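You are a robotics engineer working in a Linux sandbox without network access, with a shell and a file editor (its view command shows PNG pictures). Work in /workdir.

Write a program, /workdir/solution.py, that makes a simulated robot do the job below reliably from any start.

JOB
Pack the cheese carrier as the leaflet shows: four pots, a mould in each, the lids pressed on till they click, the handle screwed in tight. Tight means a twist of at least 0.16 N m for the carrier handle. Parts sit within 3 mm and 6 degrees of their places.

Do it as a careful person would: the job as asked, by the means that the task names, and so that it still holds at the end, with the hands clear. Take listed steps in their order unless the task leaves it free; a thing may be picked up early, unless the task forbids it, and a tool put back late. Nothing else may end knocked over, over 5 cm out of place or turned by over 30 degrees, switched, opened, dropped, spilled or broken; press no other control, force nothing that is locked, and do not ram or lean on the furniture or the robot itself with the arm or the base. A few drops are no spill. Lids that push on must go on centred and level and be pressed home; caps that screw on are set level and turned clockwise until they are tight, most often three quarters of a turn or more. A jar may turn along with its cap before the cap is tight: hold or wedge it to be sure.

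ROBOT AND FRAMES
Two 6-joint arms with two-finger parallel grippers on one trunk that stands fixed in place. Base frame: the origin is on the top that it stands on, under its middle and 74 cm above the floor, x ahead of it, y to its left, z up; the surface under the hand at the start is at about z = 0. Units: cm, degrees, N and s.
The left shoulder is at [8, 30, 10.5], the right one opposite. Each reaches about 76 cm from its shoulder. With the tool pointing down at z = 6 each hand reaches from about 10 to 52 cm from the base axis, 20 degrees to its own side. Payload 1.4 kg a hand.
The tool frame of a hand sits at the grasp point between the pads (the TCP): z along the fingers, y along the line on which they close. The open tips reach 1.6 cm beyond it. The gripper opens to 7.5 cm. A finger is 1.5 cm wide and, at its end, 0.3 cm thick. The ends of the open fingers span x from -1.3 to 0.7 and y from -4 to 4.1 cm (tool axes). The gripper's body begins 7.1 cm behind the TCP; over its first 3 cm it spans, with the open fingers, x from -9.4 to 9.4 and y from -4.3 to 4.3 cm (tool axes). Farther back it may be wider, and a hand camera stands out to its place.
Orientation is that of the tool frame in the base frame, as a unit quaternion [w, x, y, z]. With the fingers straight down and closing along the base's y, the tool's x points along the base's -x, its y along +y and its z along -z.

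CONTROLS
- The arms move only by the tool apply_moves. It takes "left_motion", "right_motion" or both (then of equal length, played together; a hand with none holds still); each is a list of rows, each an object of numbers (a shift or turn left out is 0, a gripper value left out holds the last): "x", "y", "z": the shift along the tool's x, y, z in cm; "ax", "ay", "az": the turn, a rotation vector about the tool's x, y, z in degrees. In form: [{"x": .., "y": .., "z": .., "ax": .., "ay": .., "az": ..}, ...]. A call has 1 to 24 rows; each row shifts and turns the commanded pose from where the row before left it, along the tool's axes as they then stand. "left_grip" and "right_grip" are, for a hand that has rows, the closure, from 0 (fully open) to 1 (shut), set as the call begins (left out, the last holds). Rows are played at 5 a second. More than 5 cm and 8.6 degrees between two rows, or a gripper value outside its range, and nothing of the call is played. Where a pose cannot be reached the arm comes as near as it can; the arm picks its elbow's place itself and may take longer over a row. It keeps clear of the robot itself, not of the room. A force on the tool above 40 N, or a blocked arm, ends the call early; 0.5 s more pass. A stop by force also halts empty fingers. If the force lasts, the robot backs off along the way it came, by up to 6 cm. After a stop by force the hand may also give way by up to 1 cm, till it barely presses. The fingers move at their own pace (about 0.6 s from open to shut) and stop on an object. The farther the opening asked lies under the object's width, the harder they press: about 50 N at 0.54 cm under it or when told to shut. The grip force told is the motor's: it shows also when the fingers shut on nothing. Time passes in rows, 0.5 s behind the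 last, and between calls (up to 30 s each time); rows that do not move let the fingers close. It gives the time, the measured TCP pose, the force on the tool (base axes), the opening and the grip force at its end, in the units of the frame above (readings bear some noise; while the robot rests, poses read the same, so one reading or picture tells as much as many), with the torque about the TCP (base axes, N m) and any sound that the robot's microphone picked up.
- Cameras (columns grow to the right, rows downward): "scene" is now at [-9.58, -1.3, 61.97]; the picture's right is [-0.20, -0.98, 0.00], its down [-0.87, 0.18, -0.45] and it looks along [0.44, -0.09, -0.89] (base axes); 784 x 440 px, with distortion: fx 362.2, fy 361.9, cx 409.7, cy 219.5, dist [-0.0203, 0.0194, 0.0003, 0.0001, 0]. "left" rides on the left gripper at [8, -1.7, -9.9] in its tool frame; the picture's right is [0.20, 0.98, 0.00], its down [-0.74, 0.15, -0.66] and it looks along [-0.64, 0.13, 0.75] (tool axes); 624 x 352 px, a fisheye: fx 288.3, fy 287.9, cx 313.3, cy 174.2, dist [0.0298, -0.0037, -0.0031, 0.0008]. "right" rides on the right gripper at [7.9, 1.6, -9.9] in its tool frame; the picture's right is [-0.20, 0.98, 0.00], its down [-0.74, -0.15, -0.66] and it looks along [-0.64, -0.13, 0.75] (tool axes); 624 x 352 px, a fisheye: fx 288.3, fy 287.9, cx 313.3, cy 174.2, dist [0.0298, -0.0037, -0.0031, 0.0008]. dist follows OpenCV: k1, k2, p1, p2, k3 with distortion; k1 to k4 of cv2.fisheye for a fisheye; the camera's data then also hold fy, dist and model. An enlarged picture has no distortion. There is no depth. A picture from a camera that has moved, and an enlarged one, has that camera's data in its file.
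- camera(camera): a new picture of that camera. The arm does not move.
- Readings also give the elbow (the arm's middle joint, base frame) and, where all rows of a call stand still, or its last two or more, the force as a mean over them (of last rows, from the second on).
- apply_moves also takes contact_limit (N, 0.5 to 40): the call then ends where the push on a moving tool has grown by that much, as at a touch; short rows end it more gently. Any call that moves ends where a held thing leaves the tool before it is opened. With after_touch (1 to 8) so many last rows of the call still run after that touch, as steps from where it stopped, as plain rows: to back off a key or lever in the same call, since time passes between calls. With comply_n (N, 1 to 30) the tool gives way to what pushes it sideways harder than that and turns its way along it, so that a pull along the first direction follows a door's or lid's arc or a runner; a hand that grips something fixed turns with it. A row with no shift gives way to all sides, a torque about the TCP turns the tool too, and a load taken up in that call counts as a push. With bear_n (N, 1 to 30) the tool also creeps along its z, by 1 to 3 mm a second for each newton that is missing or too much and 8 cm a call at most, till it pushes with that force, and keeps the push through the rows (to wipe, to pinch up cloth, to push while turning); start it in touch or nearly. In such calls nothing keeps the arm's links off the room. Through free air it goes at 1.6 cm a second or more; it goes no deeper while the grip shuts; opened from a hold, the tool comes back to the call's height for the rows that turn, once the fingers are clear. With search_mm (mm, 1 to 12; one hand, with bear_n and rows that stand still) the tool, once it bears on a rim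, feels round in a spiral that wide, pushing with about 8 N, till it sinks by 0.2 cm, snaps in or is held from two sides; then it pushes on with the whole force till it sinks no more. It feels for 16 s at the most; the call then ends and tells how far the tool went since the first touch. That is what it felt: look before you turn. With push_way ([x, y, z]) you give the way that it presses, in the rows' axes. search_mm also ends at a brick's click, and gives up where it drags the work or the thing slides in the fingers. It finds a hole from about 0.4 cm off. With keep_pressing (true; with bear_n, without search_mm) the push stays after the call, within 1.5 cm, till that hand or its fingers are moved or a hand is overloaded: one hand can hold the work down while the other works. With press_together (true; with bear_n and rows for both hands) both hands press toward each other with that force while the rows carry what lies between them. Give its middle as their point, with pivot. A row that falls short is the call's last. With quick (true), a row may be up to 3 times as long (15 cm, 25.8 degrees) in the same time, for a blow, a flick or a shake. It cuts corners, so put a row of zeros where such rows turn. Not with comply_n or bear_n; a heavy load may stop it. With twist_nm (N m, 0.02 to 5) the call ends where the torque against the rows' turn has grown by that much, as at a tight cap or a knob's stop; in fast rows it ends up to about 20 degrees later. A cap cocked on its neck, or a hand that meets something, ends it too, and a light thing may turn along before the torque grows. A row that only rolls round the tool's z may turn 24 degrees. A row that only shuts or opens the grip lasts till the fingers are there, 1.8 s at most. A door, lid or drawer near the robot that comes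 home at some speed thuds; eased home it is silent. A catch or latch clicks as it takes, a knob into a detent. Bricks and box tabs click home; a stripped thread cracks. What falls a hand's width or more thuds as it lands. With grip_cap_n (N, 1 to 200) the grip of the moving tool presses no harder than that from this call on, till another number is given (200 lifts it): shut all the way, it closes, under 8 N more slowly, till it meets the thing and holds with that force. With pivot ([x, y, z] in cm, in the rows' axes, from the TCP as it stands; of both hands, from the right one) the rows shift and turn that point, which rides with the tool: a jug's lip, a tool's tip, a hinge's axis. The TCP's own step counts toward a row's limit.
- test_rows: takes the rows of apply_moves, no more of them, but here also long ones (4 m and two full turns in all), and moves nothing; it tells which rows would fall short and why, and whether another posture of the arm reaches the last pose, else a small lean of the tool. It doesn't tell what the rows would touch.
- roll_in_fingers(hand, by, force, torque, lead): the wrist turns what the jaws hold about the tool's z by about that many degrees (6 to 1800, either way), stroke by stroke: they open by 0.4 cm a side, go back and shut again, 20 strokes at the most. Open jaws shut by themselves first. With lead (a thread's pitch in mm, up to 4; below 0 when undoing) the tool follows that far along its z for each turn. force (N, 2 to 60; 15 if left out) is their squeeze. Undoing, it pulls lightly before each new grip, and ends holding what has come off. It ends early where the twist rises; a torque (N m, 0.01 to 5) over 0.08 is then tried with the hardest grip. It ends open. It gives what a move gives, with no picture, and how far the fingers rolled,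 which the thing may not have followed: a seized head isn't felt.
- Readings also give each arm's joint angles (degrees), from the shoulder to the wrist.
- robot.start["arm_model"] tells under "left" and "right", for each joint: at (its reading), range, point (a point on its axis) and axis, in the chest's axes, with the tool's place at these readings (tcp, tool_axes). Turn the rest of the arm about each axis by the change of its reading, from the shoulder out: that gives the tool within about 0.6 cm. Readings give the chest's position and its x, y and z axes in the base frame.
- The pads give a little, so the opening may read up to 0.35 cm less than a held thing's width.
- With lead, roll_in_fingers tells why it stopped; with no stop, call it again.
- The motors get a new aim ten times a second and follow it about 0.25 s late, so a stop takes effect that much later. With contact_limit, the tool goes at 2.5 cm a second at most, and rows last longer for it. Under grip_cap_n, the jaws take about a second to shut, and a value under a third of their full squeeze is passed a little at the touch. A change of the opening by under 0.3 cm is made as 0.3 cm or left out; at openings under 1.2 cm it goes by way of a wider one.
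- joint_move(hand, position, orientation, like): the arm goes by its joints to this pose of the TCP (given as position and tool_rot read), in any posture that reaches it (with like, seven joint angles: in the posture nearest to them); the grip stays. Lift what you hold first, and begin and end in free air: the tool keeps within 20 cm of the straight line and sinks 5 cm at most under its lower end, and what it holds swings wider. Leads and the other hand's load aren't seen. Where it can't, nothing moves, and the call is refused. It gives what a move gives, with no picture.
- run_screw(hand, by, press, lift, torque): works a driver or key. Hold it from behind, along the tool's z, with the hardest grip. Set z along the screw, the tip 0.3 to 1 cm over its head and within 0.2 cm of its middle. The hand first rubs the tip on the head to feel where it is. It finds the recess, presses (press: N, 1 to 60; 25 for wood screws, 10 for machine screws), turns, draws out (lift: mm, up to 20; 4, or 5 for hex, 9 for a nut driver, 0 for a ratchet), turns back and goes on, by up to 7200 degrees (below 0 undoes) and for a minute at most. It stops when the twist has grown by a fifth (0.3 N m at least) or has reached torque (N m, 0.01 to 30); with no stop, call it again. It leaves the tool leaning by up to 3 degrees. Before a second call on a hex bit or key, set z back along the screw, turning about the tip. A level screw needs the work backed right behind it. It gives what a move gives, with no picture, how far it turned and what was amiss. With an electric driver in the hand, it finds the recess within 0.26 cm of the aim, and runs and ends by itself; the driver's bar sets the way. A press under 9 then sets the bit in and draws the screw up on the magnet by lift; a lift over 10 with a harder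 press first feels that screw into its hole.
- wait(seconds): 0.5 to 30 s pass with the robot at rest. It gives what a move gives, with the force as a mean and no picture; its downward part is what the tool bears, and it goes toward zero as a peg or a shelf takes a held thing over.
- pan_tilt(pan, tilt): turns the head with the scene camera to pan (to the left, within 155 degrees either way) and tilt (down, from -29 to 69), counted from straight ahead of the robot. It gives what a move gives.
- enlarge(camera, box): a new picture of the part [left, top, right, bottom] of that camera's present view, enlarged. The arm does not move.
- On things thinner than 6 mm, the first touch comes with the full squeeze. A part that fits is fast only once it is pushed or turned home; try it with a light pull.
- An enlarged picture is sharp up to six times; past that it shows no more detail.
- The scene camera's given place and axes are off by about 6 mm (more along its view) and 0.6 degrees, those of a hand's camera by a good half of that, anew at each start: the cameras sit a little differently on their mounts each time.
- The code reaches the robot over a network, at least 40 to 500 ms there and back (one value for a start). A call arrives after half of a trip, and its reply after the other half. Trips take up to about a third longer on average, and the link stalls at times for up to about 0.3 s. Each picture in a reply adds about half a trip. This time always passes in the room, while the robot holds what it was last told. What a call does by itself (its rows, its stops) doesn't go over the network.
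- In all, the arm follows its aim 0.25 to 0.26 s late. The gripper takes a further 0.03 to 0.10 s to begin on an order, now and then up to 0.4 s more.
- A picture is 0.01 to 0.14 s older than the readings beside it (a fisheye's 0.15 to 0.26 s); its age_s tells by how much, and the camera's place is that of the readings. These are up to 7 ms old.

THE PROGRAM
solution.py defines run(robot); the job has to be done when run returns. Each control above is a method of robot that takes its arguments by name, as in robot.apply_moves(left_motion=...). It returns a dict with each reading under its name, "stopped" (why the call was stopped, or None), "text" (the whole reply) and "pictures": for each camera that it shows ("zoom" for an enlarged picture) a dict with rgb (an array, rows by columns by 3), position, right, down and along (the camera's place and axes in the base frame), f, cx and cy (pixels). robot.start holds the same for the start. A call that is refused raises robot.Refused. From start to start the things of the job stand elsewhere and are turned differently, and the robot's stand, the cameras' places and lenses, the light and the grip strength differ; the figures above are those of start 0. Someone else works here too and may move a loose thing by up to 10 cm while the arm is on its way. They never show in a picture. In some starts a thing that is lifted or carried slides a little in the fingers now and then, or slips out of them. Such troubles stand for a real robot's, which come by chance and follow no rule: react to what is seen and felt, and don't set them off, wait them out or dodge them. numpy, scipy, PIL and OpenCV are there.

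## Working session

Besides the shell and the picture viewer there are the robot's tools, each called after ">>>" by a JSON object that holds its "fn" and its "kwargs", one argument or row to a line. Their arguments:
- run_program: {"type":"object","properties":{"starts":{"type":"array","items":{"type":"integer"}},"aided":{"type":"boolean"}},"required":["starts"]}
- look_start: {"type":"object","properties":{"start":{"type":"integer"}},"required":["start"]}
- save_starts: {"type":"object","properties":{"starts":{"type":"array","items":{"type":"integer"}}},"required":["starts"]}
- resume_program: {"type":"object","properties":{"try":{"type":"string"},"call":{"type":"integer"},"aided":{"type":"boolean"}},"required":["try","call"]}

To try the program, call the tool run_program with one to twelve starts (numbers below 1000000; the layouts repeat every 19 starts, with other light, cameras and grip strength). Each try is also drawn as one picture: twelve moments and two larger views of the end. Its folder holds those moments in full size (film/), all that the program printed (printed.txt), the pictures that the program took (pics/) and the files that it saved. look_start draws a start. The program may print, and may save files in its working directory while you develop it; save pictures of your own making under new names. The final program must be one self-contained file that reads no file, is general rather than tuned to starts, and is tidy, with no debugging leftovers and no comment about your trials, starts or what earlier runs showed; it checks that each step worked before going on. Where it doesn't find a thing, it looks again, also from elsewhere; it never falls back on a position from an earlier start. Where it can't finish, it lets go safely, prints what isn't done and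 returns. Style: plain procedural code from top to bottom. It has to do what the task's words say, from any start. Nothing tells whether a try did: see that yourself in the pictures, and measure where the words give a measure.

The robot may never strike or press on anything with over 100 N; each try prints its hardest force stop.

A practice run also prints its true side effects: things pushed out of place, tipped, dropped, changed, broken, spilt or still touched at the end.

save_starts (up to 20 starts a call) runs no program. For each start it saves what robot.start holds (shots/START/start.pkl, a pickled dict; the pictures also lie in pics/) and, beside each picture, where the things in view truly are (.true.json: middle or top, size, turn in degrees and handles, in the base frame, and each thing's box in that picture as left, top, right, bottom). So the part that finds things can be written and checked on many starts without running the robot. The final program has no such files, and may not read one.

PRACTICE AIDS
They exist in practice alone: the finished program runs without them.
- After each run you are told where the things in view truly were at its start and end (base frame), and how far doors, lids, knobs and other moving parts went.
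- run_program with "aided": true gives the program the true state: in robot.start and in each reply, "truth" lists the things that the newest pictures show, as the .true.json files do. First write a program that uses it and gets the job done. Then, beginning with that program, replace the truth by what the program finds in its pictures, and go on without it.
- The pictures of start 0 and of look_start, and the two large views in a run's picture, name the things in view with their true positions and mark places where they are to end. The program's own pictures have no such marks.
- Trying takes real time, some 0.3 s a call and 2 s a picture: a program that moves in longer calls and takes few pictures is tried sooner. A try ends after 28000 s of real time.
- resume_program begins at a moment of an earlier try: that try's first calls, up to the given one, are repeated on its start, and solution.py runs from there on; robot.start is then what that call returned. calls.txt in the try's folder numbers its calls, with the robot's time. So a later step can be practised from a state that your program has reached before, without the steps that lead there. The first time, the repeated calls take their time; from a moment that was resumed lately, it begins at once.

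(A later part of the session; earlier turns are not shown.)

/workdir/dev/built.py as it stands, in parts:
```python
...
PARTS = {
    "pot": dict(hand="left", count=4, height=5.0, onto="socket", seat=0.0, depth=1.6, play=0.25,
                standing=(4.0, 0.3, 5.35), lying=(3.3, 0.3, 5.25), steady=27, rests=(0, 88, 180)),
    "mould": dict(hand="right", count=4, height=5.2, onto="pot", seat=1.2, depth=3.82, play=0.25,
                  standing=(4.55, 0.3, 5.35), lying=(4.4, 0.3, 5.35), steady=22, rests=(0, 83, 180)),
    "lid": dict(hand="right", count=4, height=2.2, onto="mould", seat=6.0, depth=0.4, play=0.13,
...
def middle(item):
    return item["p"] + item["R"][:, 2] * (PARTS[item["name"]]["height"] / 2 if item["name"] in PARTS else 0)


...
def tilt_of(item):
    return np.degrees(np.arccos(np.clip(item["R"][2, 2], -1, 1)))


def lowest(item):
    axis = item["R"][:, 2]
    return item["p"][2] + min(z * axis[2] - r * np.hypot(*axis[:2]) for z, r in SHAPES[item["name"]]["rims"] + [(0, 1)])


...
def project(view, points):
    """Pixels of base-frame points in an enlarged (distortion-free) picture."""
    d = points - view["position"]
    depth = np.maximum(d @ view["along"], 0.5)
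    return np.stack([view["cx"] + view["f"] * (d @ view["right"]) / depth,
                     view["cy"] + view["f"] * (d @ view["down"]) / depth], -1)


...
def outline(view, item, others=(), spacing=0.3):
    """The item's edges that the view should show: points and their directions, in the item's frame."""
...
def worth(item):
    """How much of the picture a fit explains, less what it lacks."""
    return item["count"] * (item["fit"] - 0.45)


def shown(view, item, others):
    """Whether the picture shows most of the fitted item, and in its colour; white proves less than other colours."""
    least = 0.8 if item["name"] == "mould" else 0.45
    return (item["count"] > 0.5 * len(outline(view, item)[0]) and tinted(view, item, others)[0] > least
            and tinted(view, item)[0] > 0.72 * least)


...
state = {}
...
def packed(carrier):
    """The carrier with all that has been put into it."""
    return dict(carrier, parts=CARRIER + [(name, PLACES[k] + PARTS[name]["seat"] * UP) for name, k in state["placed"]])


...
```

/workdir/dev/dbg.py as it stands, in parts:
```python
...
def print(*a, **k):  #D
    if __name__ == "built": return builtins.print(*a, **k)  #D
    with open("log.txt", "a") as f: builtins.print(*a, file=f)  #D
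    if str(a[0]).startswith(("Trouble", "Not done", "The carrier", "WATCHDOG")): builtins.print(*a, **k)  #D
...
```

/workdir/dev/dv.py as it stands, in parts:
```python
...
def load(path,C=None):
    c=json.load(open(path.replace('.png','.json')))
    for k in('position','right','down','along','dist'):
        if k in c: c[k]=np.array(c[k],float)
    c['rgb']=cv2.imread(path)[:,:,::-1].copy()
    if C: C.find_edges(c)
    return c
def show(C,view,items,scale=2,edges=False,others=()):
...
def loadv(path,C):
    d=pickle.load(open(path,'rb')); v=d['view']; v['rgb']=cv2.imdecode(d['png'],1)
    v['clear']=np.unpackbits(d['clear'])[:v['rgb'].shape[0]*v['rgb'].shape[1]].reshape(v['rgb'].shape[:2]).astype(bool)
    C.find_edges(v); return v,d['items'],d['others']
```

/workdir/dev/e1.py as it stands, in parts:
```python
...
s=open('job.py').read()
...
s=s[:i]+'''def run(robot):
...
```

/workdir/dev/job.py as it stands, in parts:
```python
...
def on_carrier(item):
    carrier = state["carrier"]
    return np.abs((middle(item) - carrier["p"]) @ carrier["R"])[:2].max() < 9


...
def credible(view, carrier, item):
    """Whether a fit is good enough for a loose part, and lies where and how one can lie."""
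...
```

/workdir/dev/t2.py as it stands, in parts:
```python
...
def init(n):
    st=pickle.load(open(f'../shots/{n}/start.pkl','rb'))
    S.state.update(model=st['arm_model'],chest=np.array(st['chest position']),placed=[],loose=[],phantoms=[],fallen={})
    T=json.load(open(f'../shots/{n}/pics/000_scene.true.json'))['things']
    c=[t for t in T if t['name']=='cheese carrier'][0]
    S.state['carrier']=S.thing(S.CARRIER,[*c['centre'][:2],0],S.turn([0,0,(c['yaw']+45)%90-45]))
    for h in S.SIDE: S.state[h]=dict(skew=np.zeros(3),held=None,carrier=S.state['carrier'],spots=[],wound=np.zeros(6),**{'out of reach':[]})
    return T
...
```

View /tmp/s.jpg

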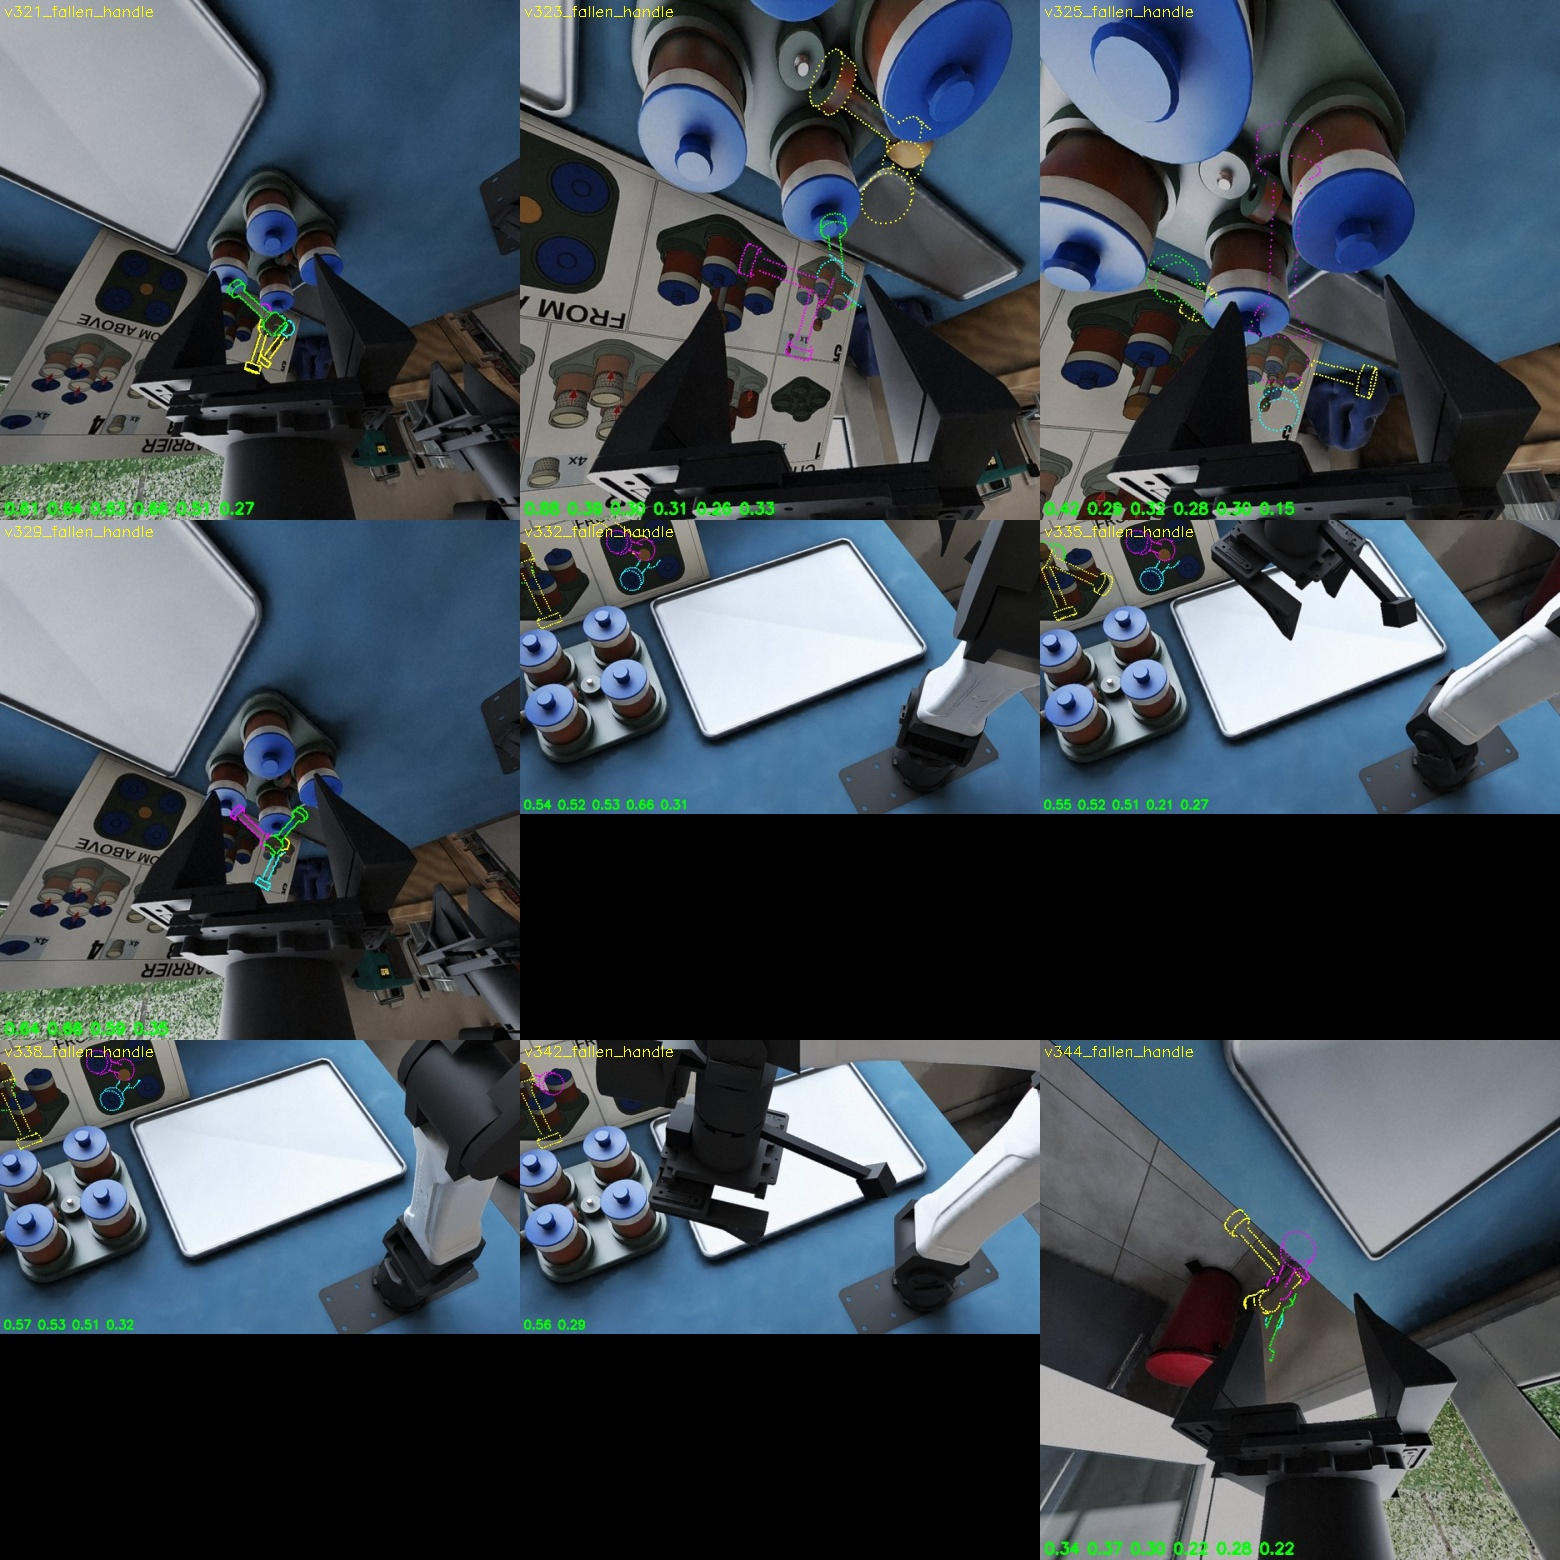

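```bash
cd /workdir/dev; cat t10.py dv.py ed.py build.py; ls ../runs; nproc
```

```text
from t2 import *
init(14)
R='../runs/014_start52/'
S.dbg_show=lambda tag,v,its:print("      ",[(S.middle(i).round(1).tolist(),round(S.tilt_of(i)),round(i["fit"],2),i["count"],round(S.tinted(v,i)[0],2)) for i in its[:4]]) if "fallen" in tag else 0
st=pickle.load(open(R+'state_131.pkl','rb'))
for f in ['v135_loose_mould','v137_loose_mould','v160_fallen_mould','v162_fallen_mould']:
    d=pickle.load(open(R+f+'.pkl','rb')); v,items,others=loadv(R+f+'.pkl',S)
    S.state['placed']=d['placed']; S.state['loose']=[]; S.state['phantoms']=[]
    car=st['right']['carrier']; t=time.time()
    for fallen in (False,True):
        r=S.comb(v,car,'mould',np.array([32,-3,0.]),(20,20),fallen)
        print(f,fallen,[(S.middle(i).round(1).tolist(),round(S.tilt_of(i)),round(i['fit'],2),i['count']) for i in r],round(time.time()-t))
        for i in r:
            if S.tilt_of(i)>35:
                S.state['right']['carrier']=S.state['carrier']=car; S.state['right']['spots']=st['right']['spots']; S.state['loose']=st['loose']
                try: h,l,(tg,ax)=S.plan_righting('right',i); print('    plan',round(h),l,S.middle(tg),S.tilt_of(tg))
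                except S.Trouble as e: print('    ',e)
import json,sys
import numpy as np, cv2
np.set_printoptions(precision=2,suppress=True,linewidth=200)
def load(path,C=None):
    c=json.load(open(path.replace('.png','.json')))
    for k in('position','right','down','along','dist'):
        if k in c: c[k]=np.array(c[k],float)
    c['rgb']=cv2.imread(path)[:,:,::-1].copy()
    if C: C.find_edges(c)
    return c
def show(C,view,items,scale=2,edges=False,others=()):
    im=view['rgb'].copy()
    if 'clear' in view: im[~view['clear']]=im[~view['clear']]//2+np.array([0,60,0],np.uint8)
    im=cv2.resize(im,None,fx=scale,fy=scale,interpolation=cv2.INTER_CUBIC)
    if edges:
        for u,v in (view['edges']+.5)*scale-.5: im[min(int(round(v)),im.shape[0]-1),min(int(round(u)),im.shape[1]-1)]=(0,255,0)
    cols=[(255,255,0),(255,0,255),(0,255,255),(255,128,0)]
    for i,it in enumerate(items):
        P,_=C.outline(view,it,[o for o in list(items)+list(others) if o is not it])
        for u,v in (C.project(view,P@it['R'].T+it['p'])+.5)*scale-.5:
            if abs(u)<1e4 and abs(v)<1e4: cv2.circle(im,(int(round(u)),int(round(v))),1,cols[i%4],-1)
    return im[:,:,::-1].copy()
def tilt(it): return np.degrees(np.arcsin(it['R'][:2,2]))
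import pickle
def loadv(path,C):
    d=pickle.load(open(path,'rb')); v=d['view']; v['rgb']=cv2.imdecode(d['png'],1)
    v['clear']=np.unpackbits(d['clear'])[:v['rgb'].shape[0]*v['rgb'].shape[1]].reshape(v['rgb'].shape[:2]).astype(bool)
    C.find_edges(v); return v,d['items'],d['others']
def sub(f,a,b,n=1):
    s=open(f).read(); assert s.count(a)>=1,(f,a); assert n==0 or s.count(a)==n,(f,a,s.count(a)); open(f,'w').write(s.replace(a,b))
def fn(f,name,new):
    import re
    s=open(f).read(); m=re.search(r'^def '+name+r'\(.*?(?=^\S|\Z)',s,re.S|re.M); 
    m=re.search(r'^def '+name+r'\([^\n]*\n(?:(?:[ \t][^\n]*)?\n)*',s,re.M); assert m,name
    open(f,'w').write(s[:m.start()]+(new.strip('\n')+'\n\n\n' if new else '')+s[m.end():])
import sys,base64,re,os
os.chdir('/workdir/dev')
parts=[a for a in sys.argv[1:] if a.endswith('.py')] or ['job.py']
res=[a for a in sys.argv[1:] if a.endswith('.pkl')]
wall=[int(a) for a in sys.argv[1:] if a.isdigit()] or [2100]
s=open('core.py').read()+f'WALL = {wall[0]}; DROPS = {os.environ.get("DROPS","{}")}; DROP_SHARE = {os.environ.get("SHARE","(0.2, 1.0)")}  #D\n'+''.join(open(f).read() for f in ['dbg.py','arm.py']+parts)
r='None'
if res: r=repr((int(re.findall(r'state_(\d+)',res[0])[0]),base64.b64encode(open(res[0],'rb').read()).decode()))
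s+=f'RESUME = {r}  #D\n'
if 'final' in sys.argv:
    s=''.join(open(f).read() for f in ['core.py','arm.py']+parts)
    s=''.join(l for l in s.splitlines(True) if not l.rstrip().endswith('#D'))
compile(s,'solution.py','exec')
open('/workdir/dev/built.py' if 'test' in sys.argv else '/workdir/solution.py','w').write(s)
002_start2
003_start16
004_start16
005_start7
006_start7
007_start7
008_start7
009_start2
009_start7
010_start7
011_start7
012_start21
012_start32
012_start38
014_start40
014_start52
015_start7
016_start209
016_start211
016_start214
016_start215
016_start220
016_start223
017_start220
017_start229
017_start232
017_start236
017_start238
017_start240
017_start244
017_start246
2
```

```bash
cd /workdir/dev; cat t2.py; cat > t14.py <<'E'
from t2 import *
import glob,re
init(14)
rows=[]
for f in sorted(glob.glob('../runs/01[57]_*/v*_fallen_*.pkl')):
    d=pickle.load(open(f,'rb'))
    if not d.get('truth') or not d['items']: continue
    v,items,_=loadv(f,S); S.state['placed']=d['placed']; S.state['phantoms']=[]
    sts=sorted(glob.glob(f.rsplit('/',1)[0]+'/state_*.pkl'),key=lambda s:int(re.findall(r'state_(\d+)',s)[0]))
    n=int(re.findall(r'/v(\d+)_',f)[0]); name=items[0]['name']; hand=S.PARTS[name]['hand']
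    st=pickle.load(open(next((s for s in sts if int(re.findall(r'state_(\d+)',s)[0])>=n),sts[-1]),'rb'))
    head=v['position'][2]>45
    car=d['carrier'] if head else st[hand]['carrier']; S.state['carrier']=d['carrier']
    for k,it in enumerate(items):
        ts=[t for t in d['truth'] if name in t['name']]
        t=min(ts,key=lambda t:np.linalg.norm(np.array(t['centre'])-S.middle(it)),default=None)
        ok=t is not None and np.linalg.norm(np.array(t['centre'])-S.middle(it))<3.3 and abs((t.get('tilt') or 0)-S.tilt_of(it))<25
        cred=S.shown(v,it,[S.packed(car)]) and S.credible(v,car,it)
        full=len(S.outline(v,it)[0])
        rows.append(dict(f=f,k=k,name=name,head=head,ok=ok,cred=cred,fit=it['fit'],count=it['count'],full=full,worth=S.worth(it),tilt=S.tilt_of(it),onc=S.on_carrier(it),item=it,car=car,placed=d['placed'],low=S.lowest(it)))
pickle.dump(rows,open('/tmp/rows.pkl','wb'))
for name in S.PARTS:
  for ok in (True,False):
    r=[x for x in rows if x['name']==name and x['ok']==ok and x['cred'] and x['tilt']>10]
    print(name,'TRUE' if ok else 'FALSE',len(r),' '.join(f"{'H' if x['head'] else ''}{'c' if x['onc'] else ''}{x['fit']:.2f}/{x['count']}/{x['full']}" for x in sorted(r,key=lambda x:x['worth'])))
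E
python build.py test; time python t14.py
```

```text
import sys,pickle,time,json,signal
import built as S, numpy as np
from dv import *
signal.alarm(0)
def init(n):
    st=pickle.load(open(f'../shots/{n}/start.pkl','rb'))
    S.state.update(model=st['arm_model'],chest=np.array(st['chest position']),placed=[],loose=[],phantoms=[],fallen={})
    T=json.load(open(f'../shots/{n}/pics/000_scene.true.json'))['things']
    c=[t for t in T if t['name']=='cheese carrier'][0]
    S.state['carrier']=S.thing(S.CARRIER,[*c['centre'][:2],0],S.turn([0,0,(c['yaw']+45)%90-45]))
    for h in S.SIDE: S.state[h]=dict(skew=np.zeros(3),held=None,carrier=S.state['carrier'],spots=[],wound=np.zeros(6),**{'out of reach':[]})
    return T
if __name__=='__main__':
  for n in (7,2,0):
    T=init(n); c=S.state['carrier']['p']
    S.state['placed']=[(k,p) for k in('pot','mould','lid') for p in range(4)]
    S.state['right']['spots']=[np.array([x,c[1]-15-8.4*k,.6]) for x in(39.8,31.3) for k in range(4)]
    seat=S.seat_of(S.state['carrier'],'handle',4)
    print(n,c,[(l,len(S.stroke_headings('right',seat,l))) for l in(10,15,20,25,30)])
    for pos in ([23.7,c[1]-29,.6],[20,-36,0],[18,-22,0]):
      for h in range(0,360,45):
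        it=S.resting('handle',90,h,np.array(pos)); t=time.time()
        try:
            hd,l,(tg,ax)=S.plan_righting('right',it); S.joint_room('right',*S.grasp_pose(it,hd,l)); a=S.dbg_angles.copy()
            pl,A=S.grasp_pose(it,hd,l); held=dict(it,p=(it['p']-pl)@A,R=A.T@it['R']); S.joint_room('right',*S.holding(held,tg,ax))
            print(pos,h,'pick',round(S.wrapped(hd)),l,a.round(0),'->',S.middle(tg),round(S.tilt_of(tg)),round(S.heading_of(ax)),S.dbg_angles.round(0),round(time.time()-t,1))
        except S.Trouble as e: print(pos,h,e,round(time.time()-t,1))
BEGAN 07:53:18
pot TRUE 0 
pot FALSE 2 H0.64/157/156 H0.65/161/162
mould TRUE 5 0.72/171/181 0.87/117/127 0.80/162/176 0.96/134/153 H0.96/140/175
mould FALSE 13 c0.69/89/139 c0.74/77/142 c0.69/97/133 c0.74/82/93 c0.79/71/97 c0.81/67/90 c0.72/95/171 Hc0.78/81/125 c0.75/88/97 c0.76/88/99 c0.72/105/131 c0.67/133/173 Hc0.81/113/120
lid TRUE 8 0.71/93/93 0.75/90/91 0.93/66/69 H0.93/68/64 H0.96/64/63 0.96/65/64 0.80/137/138 0.85/135/135
lid FALSE 8 0.96/43/75 H0.76/73/70 0.98/64/61 H0.96/69/69 0.96/70/66 0.96/72/72 0.97/72/68 0.97/71/69
handle TRUE 3 c0.88/86/122 c0.80/119/137 c0.88/126/132
handle FALSE 2 c0.79/51/33 0.65/90/90
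real	0m8.962s
user	0m8.990s
sys	0m0.248s
```

```bash
cd /workdir/dev; cat > t15.py <<'E'
from t2 import *
rows=pickle.load(open('/tmp/rows.pkl','rb')); ims=[]
for x in rows:
    if x['cred'] and x['tilt']>10 and x['name'] in('lid','handle','pot') and not x['ok']:
        v,_,_=loadv(x['f'],S); im=show(S,v,[x['item']],1); c=S.project(v,S.middle(x['item'])[None])[0].astype(int)
        im=cv2.copyMakeBorder(im,110,110,110,110,0)[c[1]:c[1]+220,c[0]:c[0]+220]; im=cv2.resize(im,(330,330))
        d=pickle.load(open(x['f'],'rb')); t=min([t for t in d['truth'] if x['name'] in t['name']],key=lambda t:np.linalg.norm(np.array(t['centre'])-S.middle(x['item'])),default={})
        print(x['f'][8:],S.middle(x['item']),round(x['tilt']),round(x['fit'],2),t.get('centre'),t.get('tilt')); ims.append(im)
ims+=[0*ims[0]]*(-len(ims)%4); cv2.imwrite('/tmp/s.jpg',np.vstack([np.hstack(ims[i:i+4]) for i in range(0,len(ims),4)]))
E
python t15.py
```

```text
BEGAN 07:53:41
017_start220/v391_fallen_handle.pkl [35.75 -9.03 12.88] 59 0.79 [35.3, -7.7, 8.0] 19
017_start229/v240_fallen_lid.pkl [ 32.45 -28.46   0.82] 101 0.97 [31.3, -27.7, 1.7] 0
017_start229/v289_fallen_lid.pkl [ 29.84 -22.76   1.87] 131 0.98 [29.5, -22.4, 1.7] 180
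017_start229/v331_fallen_lid.pkl [ 33.5  -28.78   0.82] 99 0.96 [32.3, -28.0, 1.7] 0
017_start229/v340_fallen_lid.pkl [ 44.8  -36.09   2.66] 85 0.96 [43.5, -36.4, 1.7] 180
017_start229/v402_fallen_lid.pkl [ 34.01 -28.93   0.83] 97 0.96 [32.8, -28.2, 1.7] 0
017_start229/v408_fallen_lid.pkl [ 34.   -35.89   1.15] 176 0.76 [33.2, -36.6, 1.7] 0
017_start229/v423_fallen_lid.pkl [ 34.21 -36.91   0.98] 88 0.97 [33.2, -36.6, 1.7] 0
017_start229/v431_fallen_lid.pkl [ 32.79 -35.74   0.92] 177 0.96 [33.2, -36.6, 1.7] 0
017_start232/v030_fallen_pot.pkl [ 44.09 -17.43   1.96] 74 0.64 [37.6, -14.3, 5.5] 0
017_start232/v030_fallen_pot.pkl [42.32  6.41  3.86] 81 0.65 [39.1, 7.3, 3.1] 0
017_start236/v360_fallen_handle.pkl [44.88 20.96  4.58] 73 0.65 [32.1, 10.9, 2.2] 98
```

View /tmp/s.jpg

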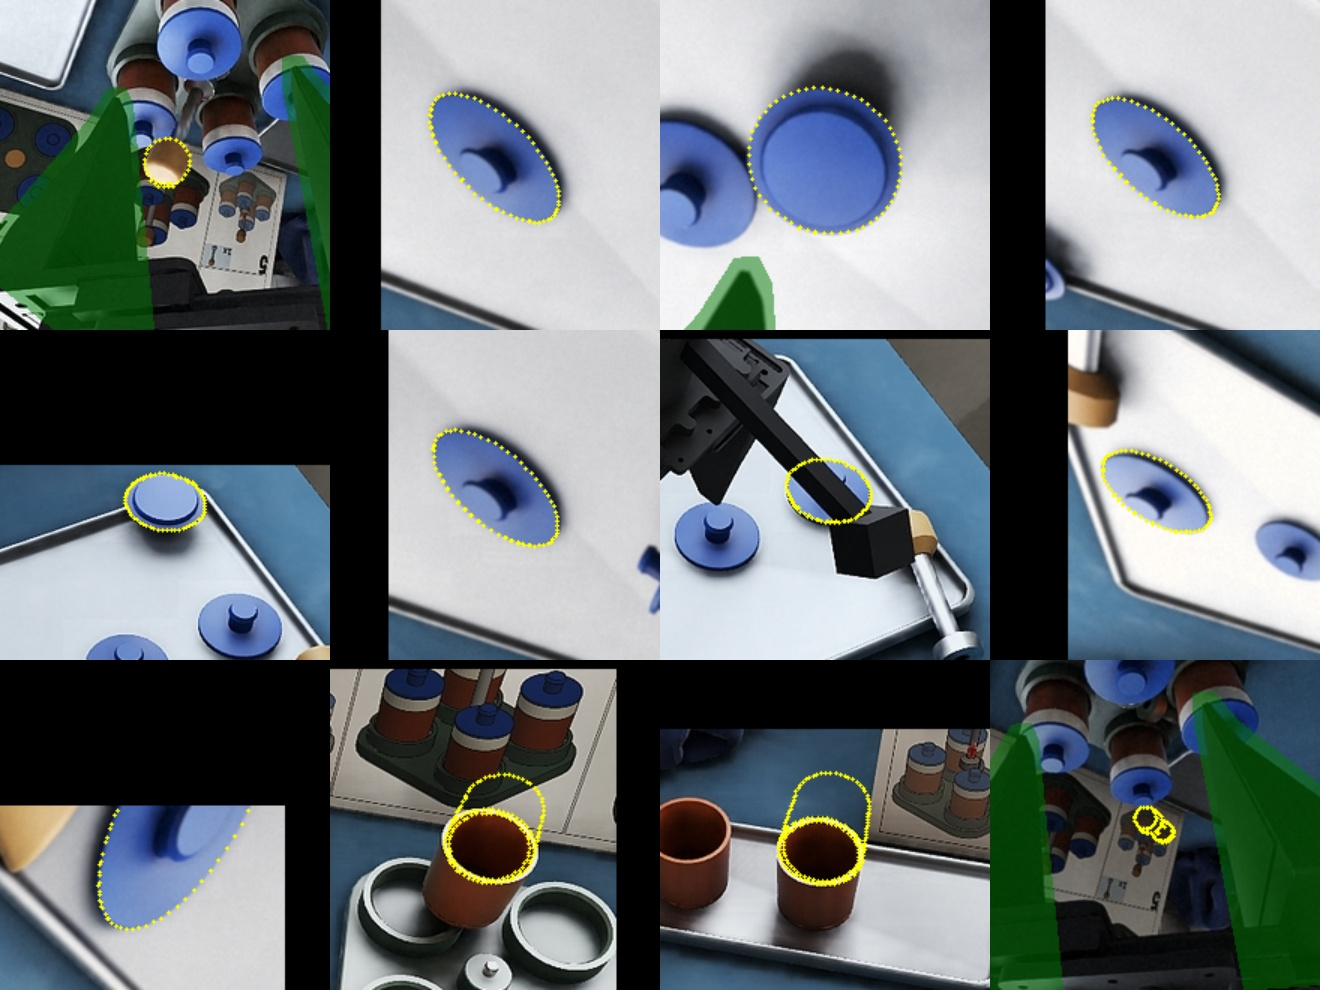

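```bash
cd /workdir/runs; for d in 00[2-9]* 01[0-7]*; do f=$d/log.txt; [ -f $f ] || f=$d/printed.txt; a=$(grep -c "slipped out" $f); b=$(grep -c "^DROP at" $f); [ "$a" != "$b" ] && echo $d slips $a forced $b; done; grep -E "PLAN|slipped|RIGHT" 016_start214/log.txt | cut -c1-90 | head -8; cd ../dev; for f in core arm job; do cp $f.py ${f}_c6.py; done
```

```text
011_start7 slips 1 forced 0
012_start32 slips 1 forced 0
016_start214 slips 2 forced 0
017_start238 slips 5 forced 4grep: 002_start2/printed.txt: No such file or directory
grep: 002_start2/printed.txt: No such file or directory
grep: 016_start214/log.txt: No such file or directory
```

```bash
cd /workdir/runs; for d in 011_start7 012_start32 016_start214 017_start238; do f=$d/log.txt; [ -f $f ] || f=$d/printed.txt; echo $d; grep -E "PLAN|slipped|RIGHT|^DROP at" $f | cut -c1-22 | tr -s ' ' | tr '\n' '|' | cut -c1-700; echo; done
```

```text
011_start7
 RIGHTING handle [ | PLAN handle 4 [ 39|TROUBLE the handle sli| PLAN handle 4 [ 39|

012_start32
 PLAN pot 1 [36.7 |Trouble: the pot slipp| PLAN pot 1 [38.25 | PLAN pot 3 [36.68 | PLAN pot 0 [36.48 | PLAN pot 2 [36.15 | PLAN mould 0 [ 39.| PLAN mould 2 [ 39.| PLAN mould 1 [ 39.| PLAN mould 3 [ 39.| PLAN lid 0 [ 30.91| PLAN lid 2 [ 31.08| PLAN lid 1 [ 31.15| RIGHTING lid [ 53.|

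016_start214
 PLAN pot 1 [39.26 | PLAN pot 3 [39.07 | PLAN pot 0 [39.02 | PLAN pot 2 [39.06 |Trouble: the pot slipp| PLAN pot 2 [37.45 |Trouble: the pot slipp| PLAN pot 2 [37.67 | PLAN mould 0 [ 39.| PLAN mould 2 [ 39.| PLAN mould 1 [ 39.| PLAN mould 3 [ 39.| PLAN lid 0 [ 31.2 | PLAN lid 2 [ 31.25| PLAN lid 1 [ 31.23| PLAN lid 3 [ 31.21| RIGHTING handle [ | PLAN handle 4 [ 40|

017_start238
 PLAN pot 1 [39.07 |DROP at row 3 of 11|Trouble: the pot slipp| PLAN pot 1 [39.19 | PLAN pot 0 [39.07 | PLAN pot 3 [40.19 | PLAN pot 2 [37.13 | PLAN mould 0 [ 40.| PLAN mould 2 [ 39.| PLAN mould 1 [ 39.|DROP at row 9 of 14|Trouble: the mould sli| PLAN mould 1 [ 40.| PLAN mould 3 [ 39.| PLAN lid 0 [ 31.86| PLAN lid 2 [ 31.41| PLAN lid 1 [ 31.18| PLAN lid 3 [ 31.18|DROP at row 3 of 16|Trouble: the lid slipp| PLAN lid 3 [ 31.27| RIGHTING handle [ |DROP at row 8 of 18|Trouble: the handle sl| RIGHTING handle [ | RIGHTING handle [ |Trouble: the handle sl| RIGHTING handle [ | PLAN handle 4 [ 40|
```

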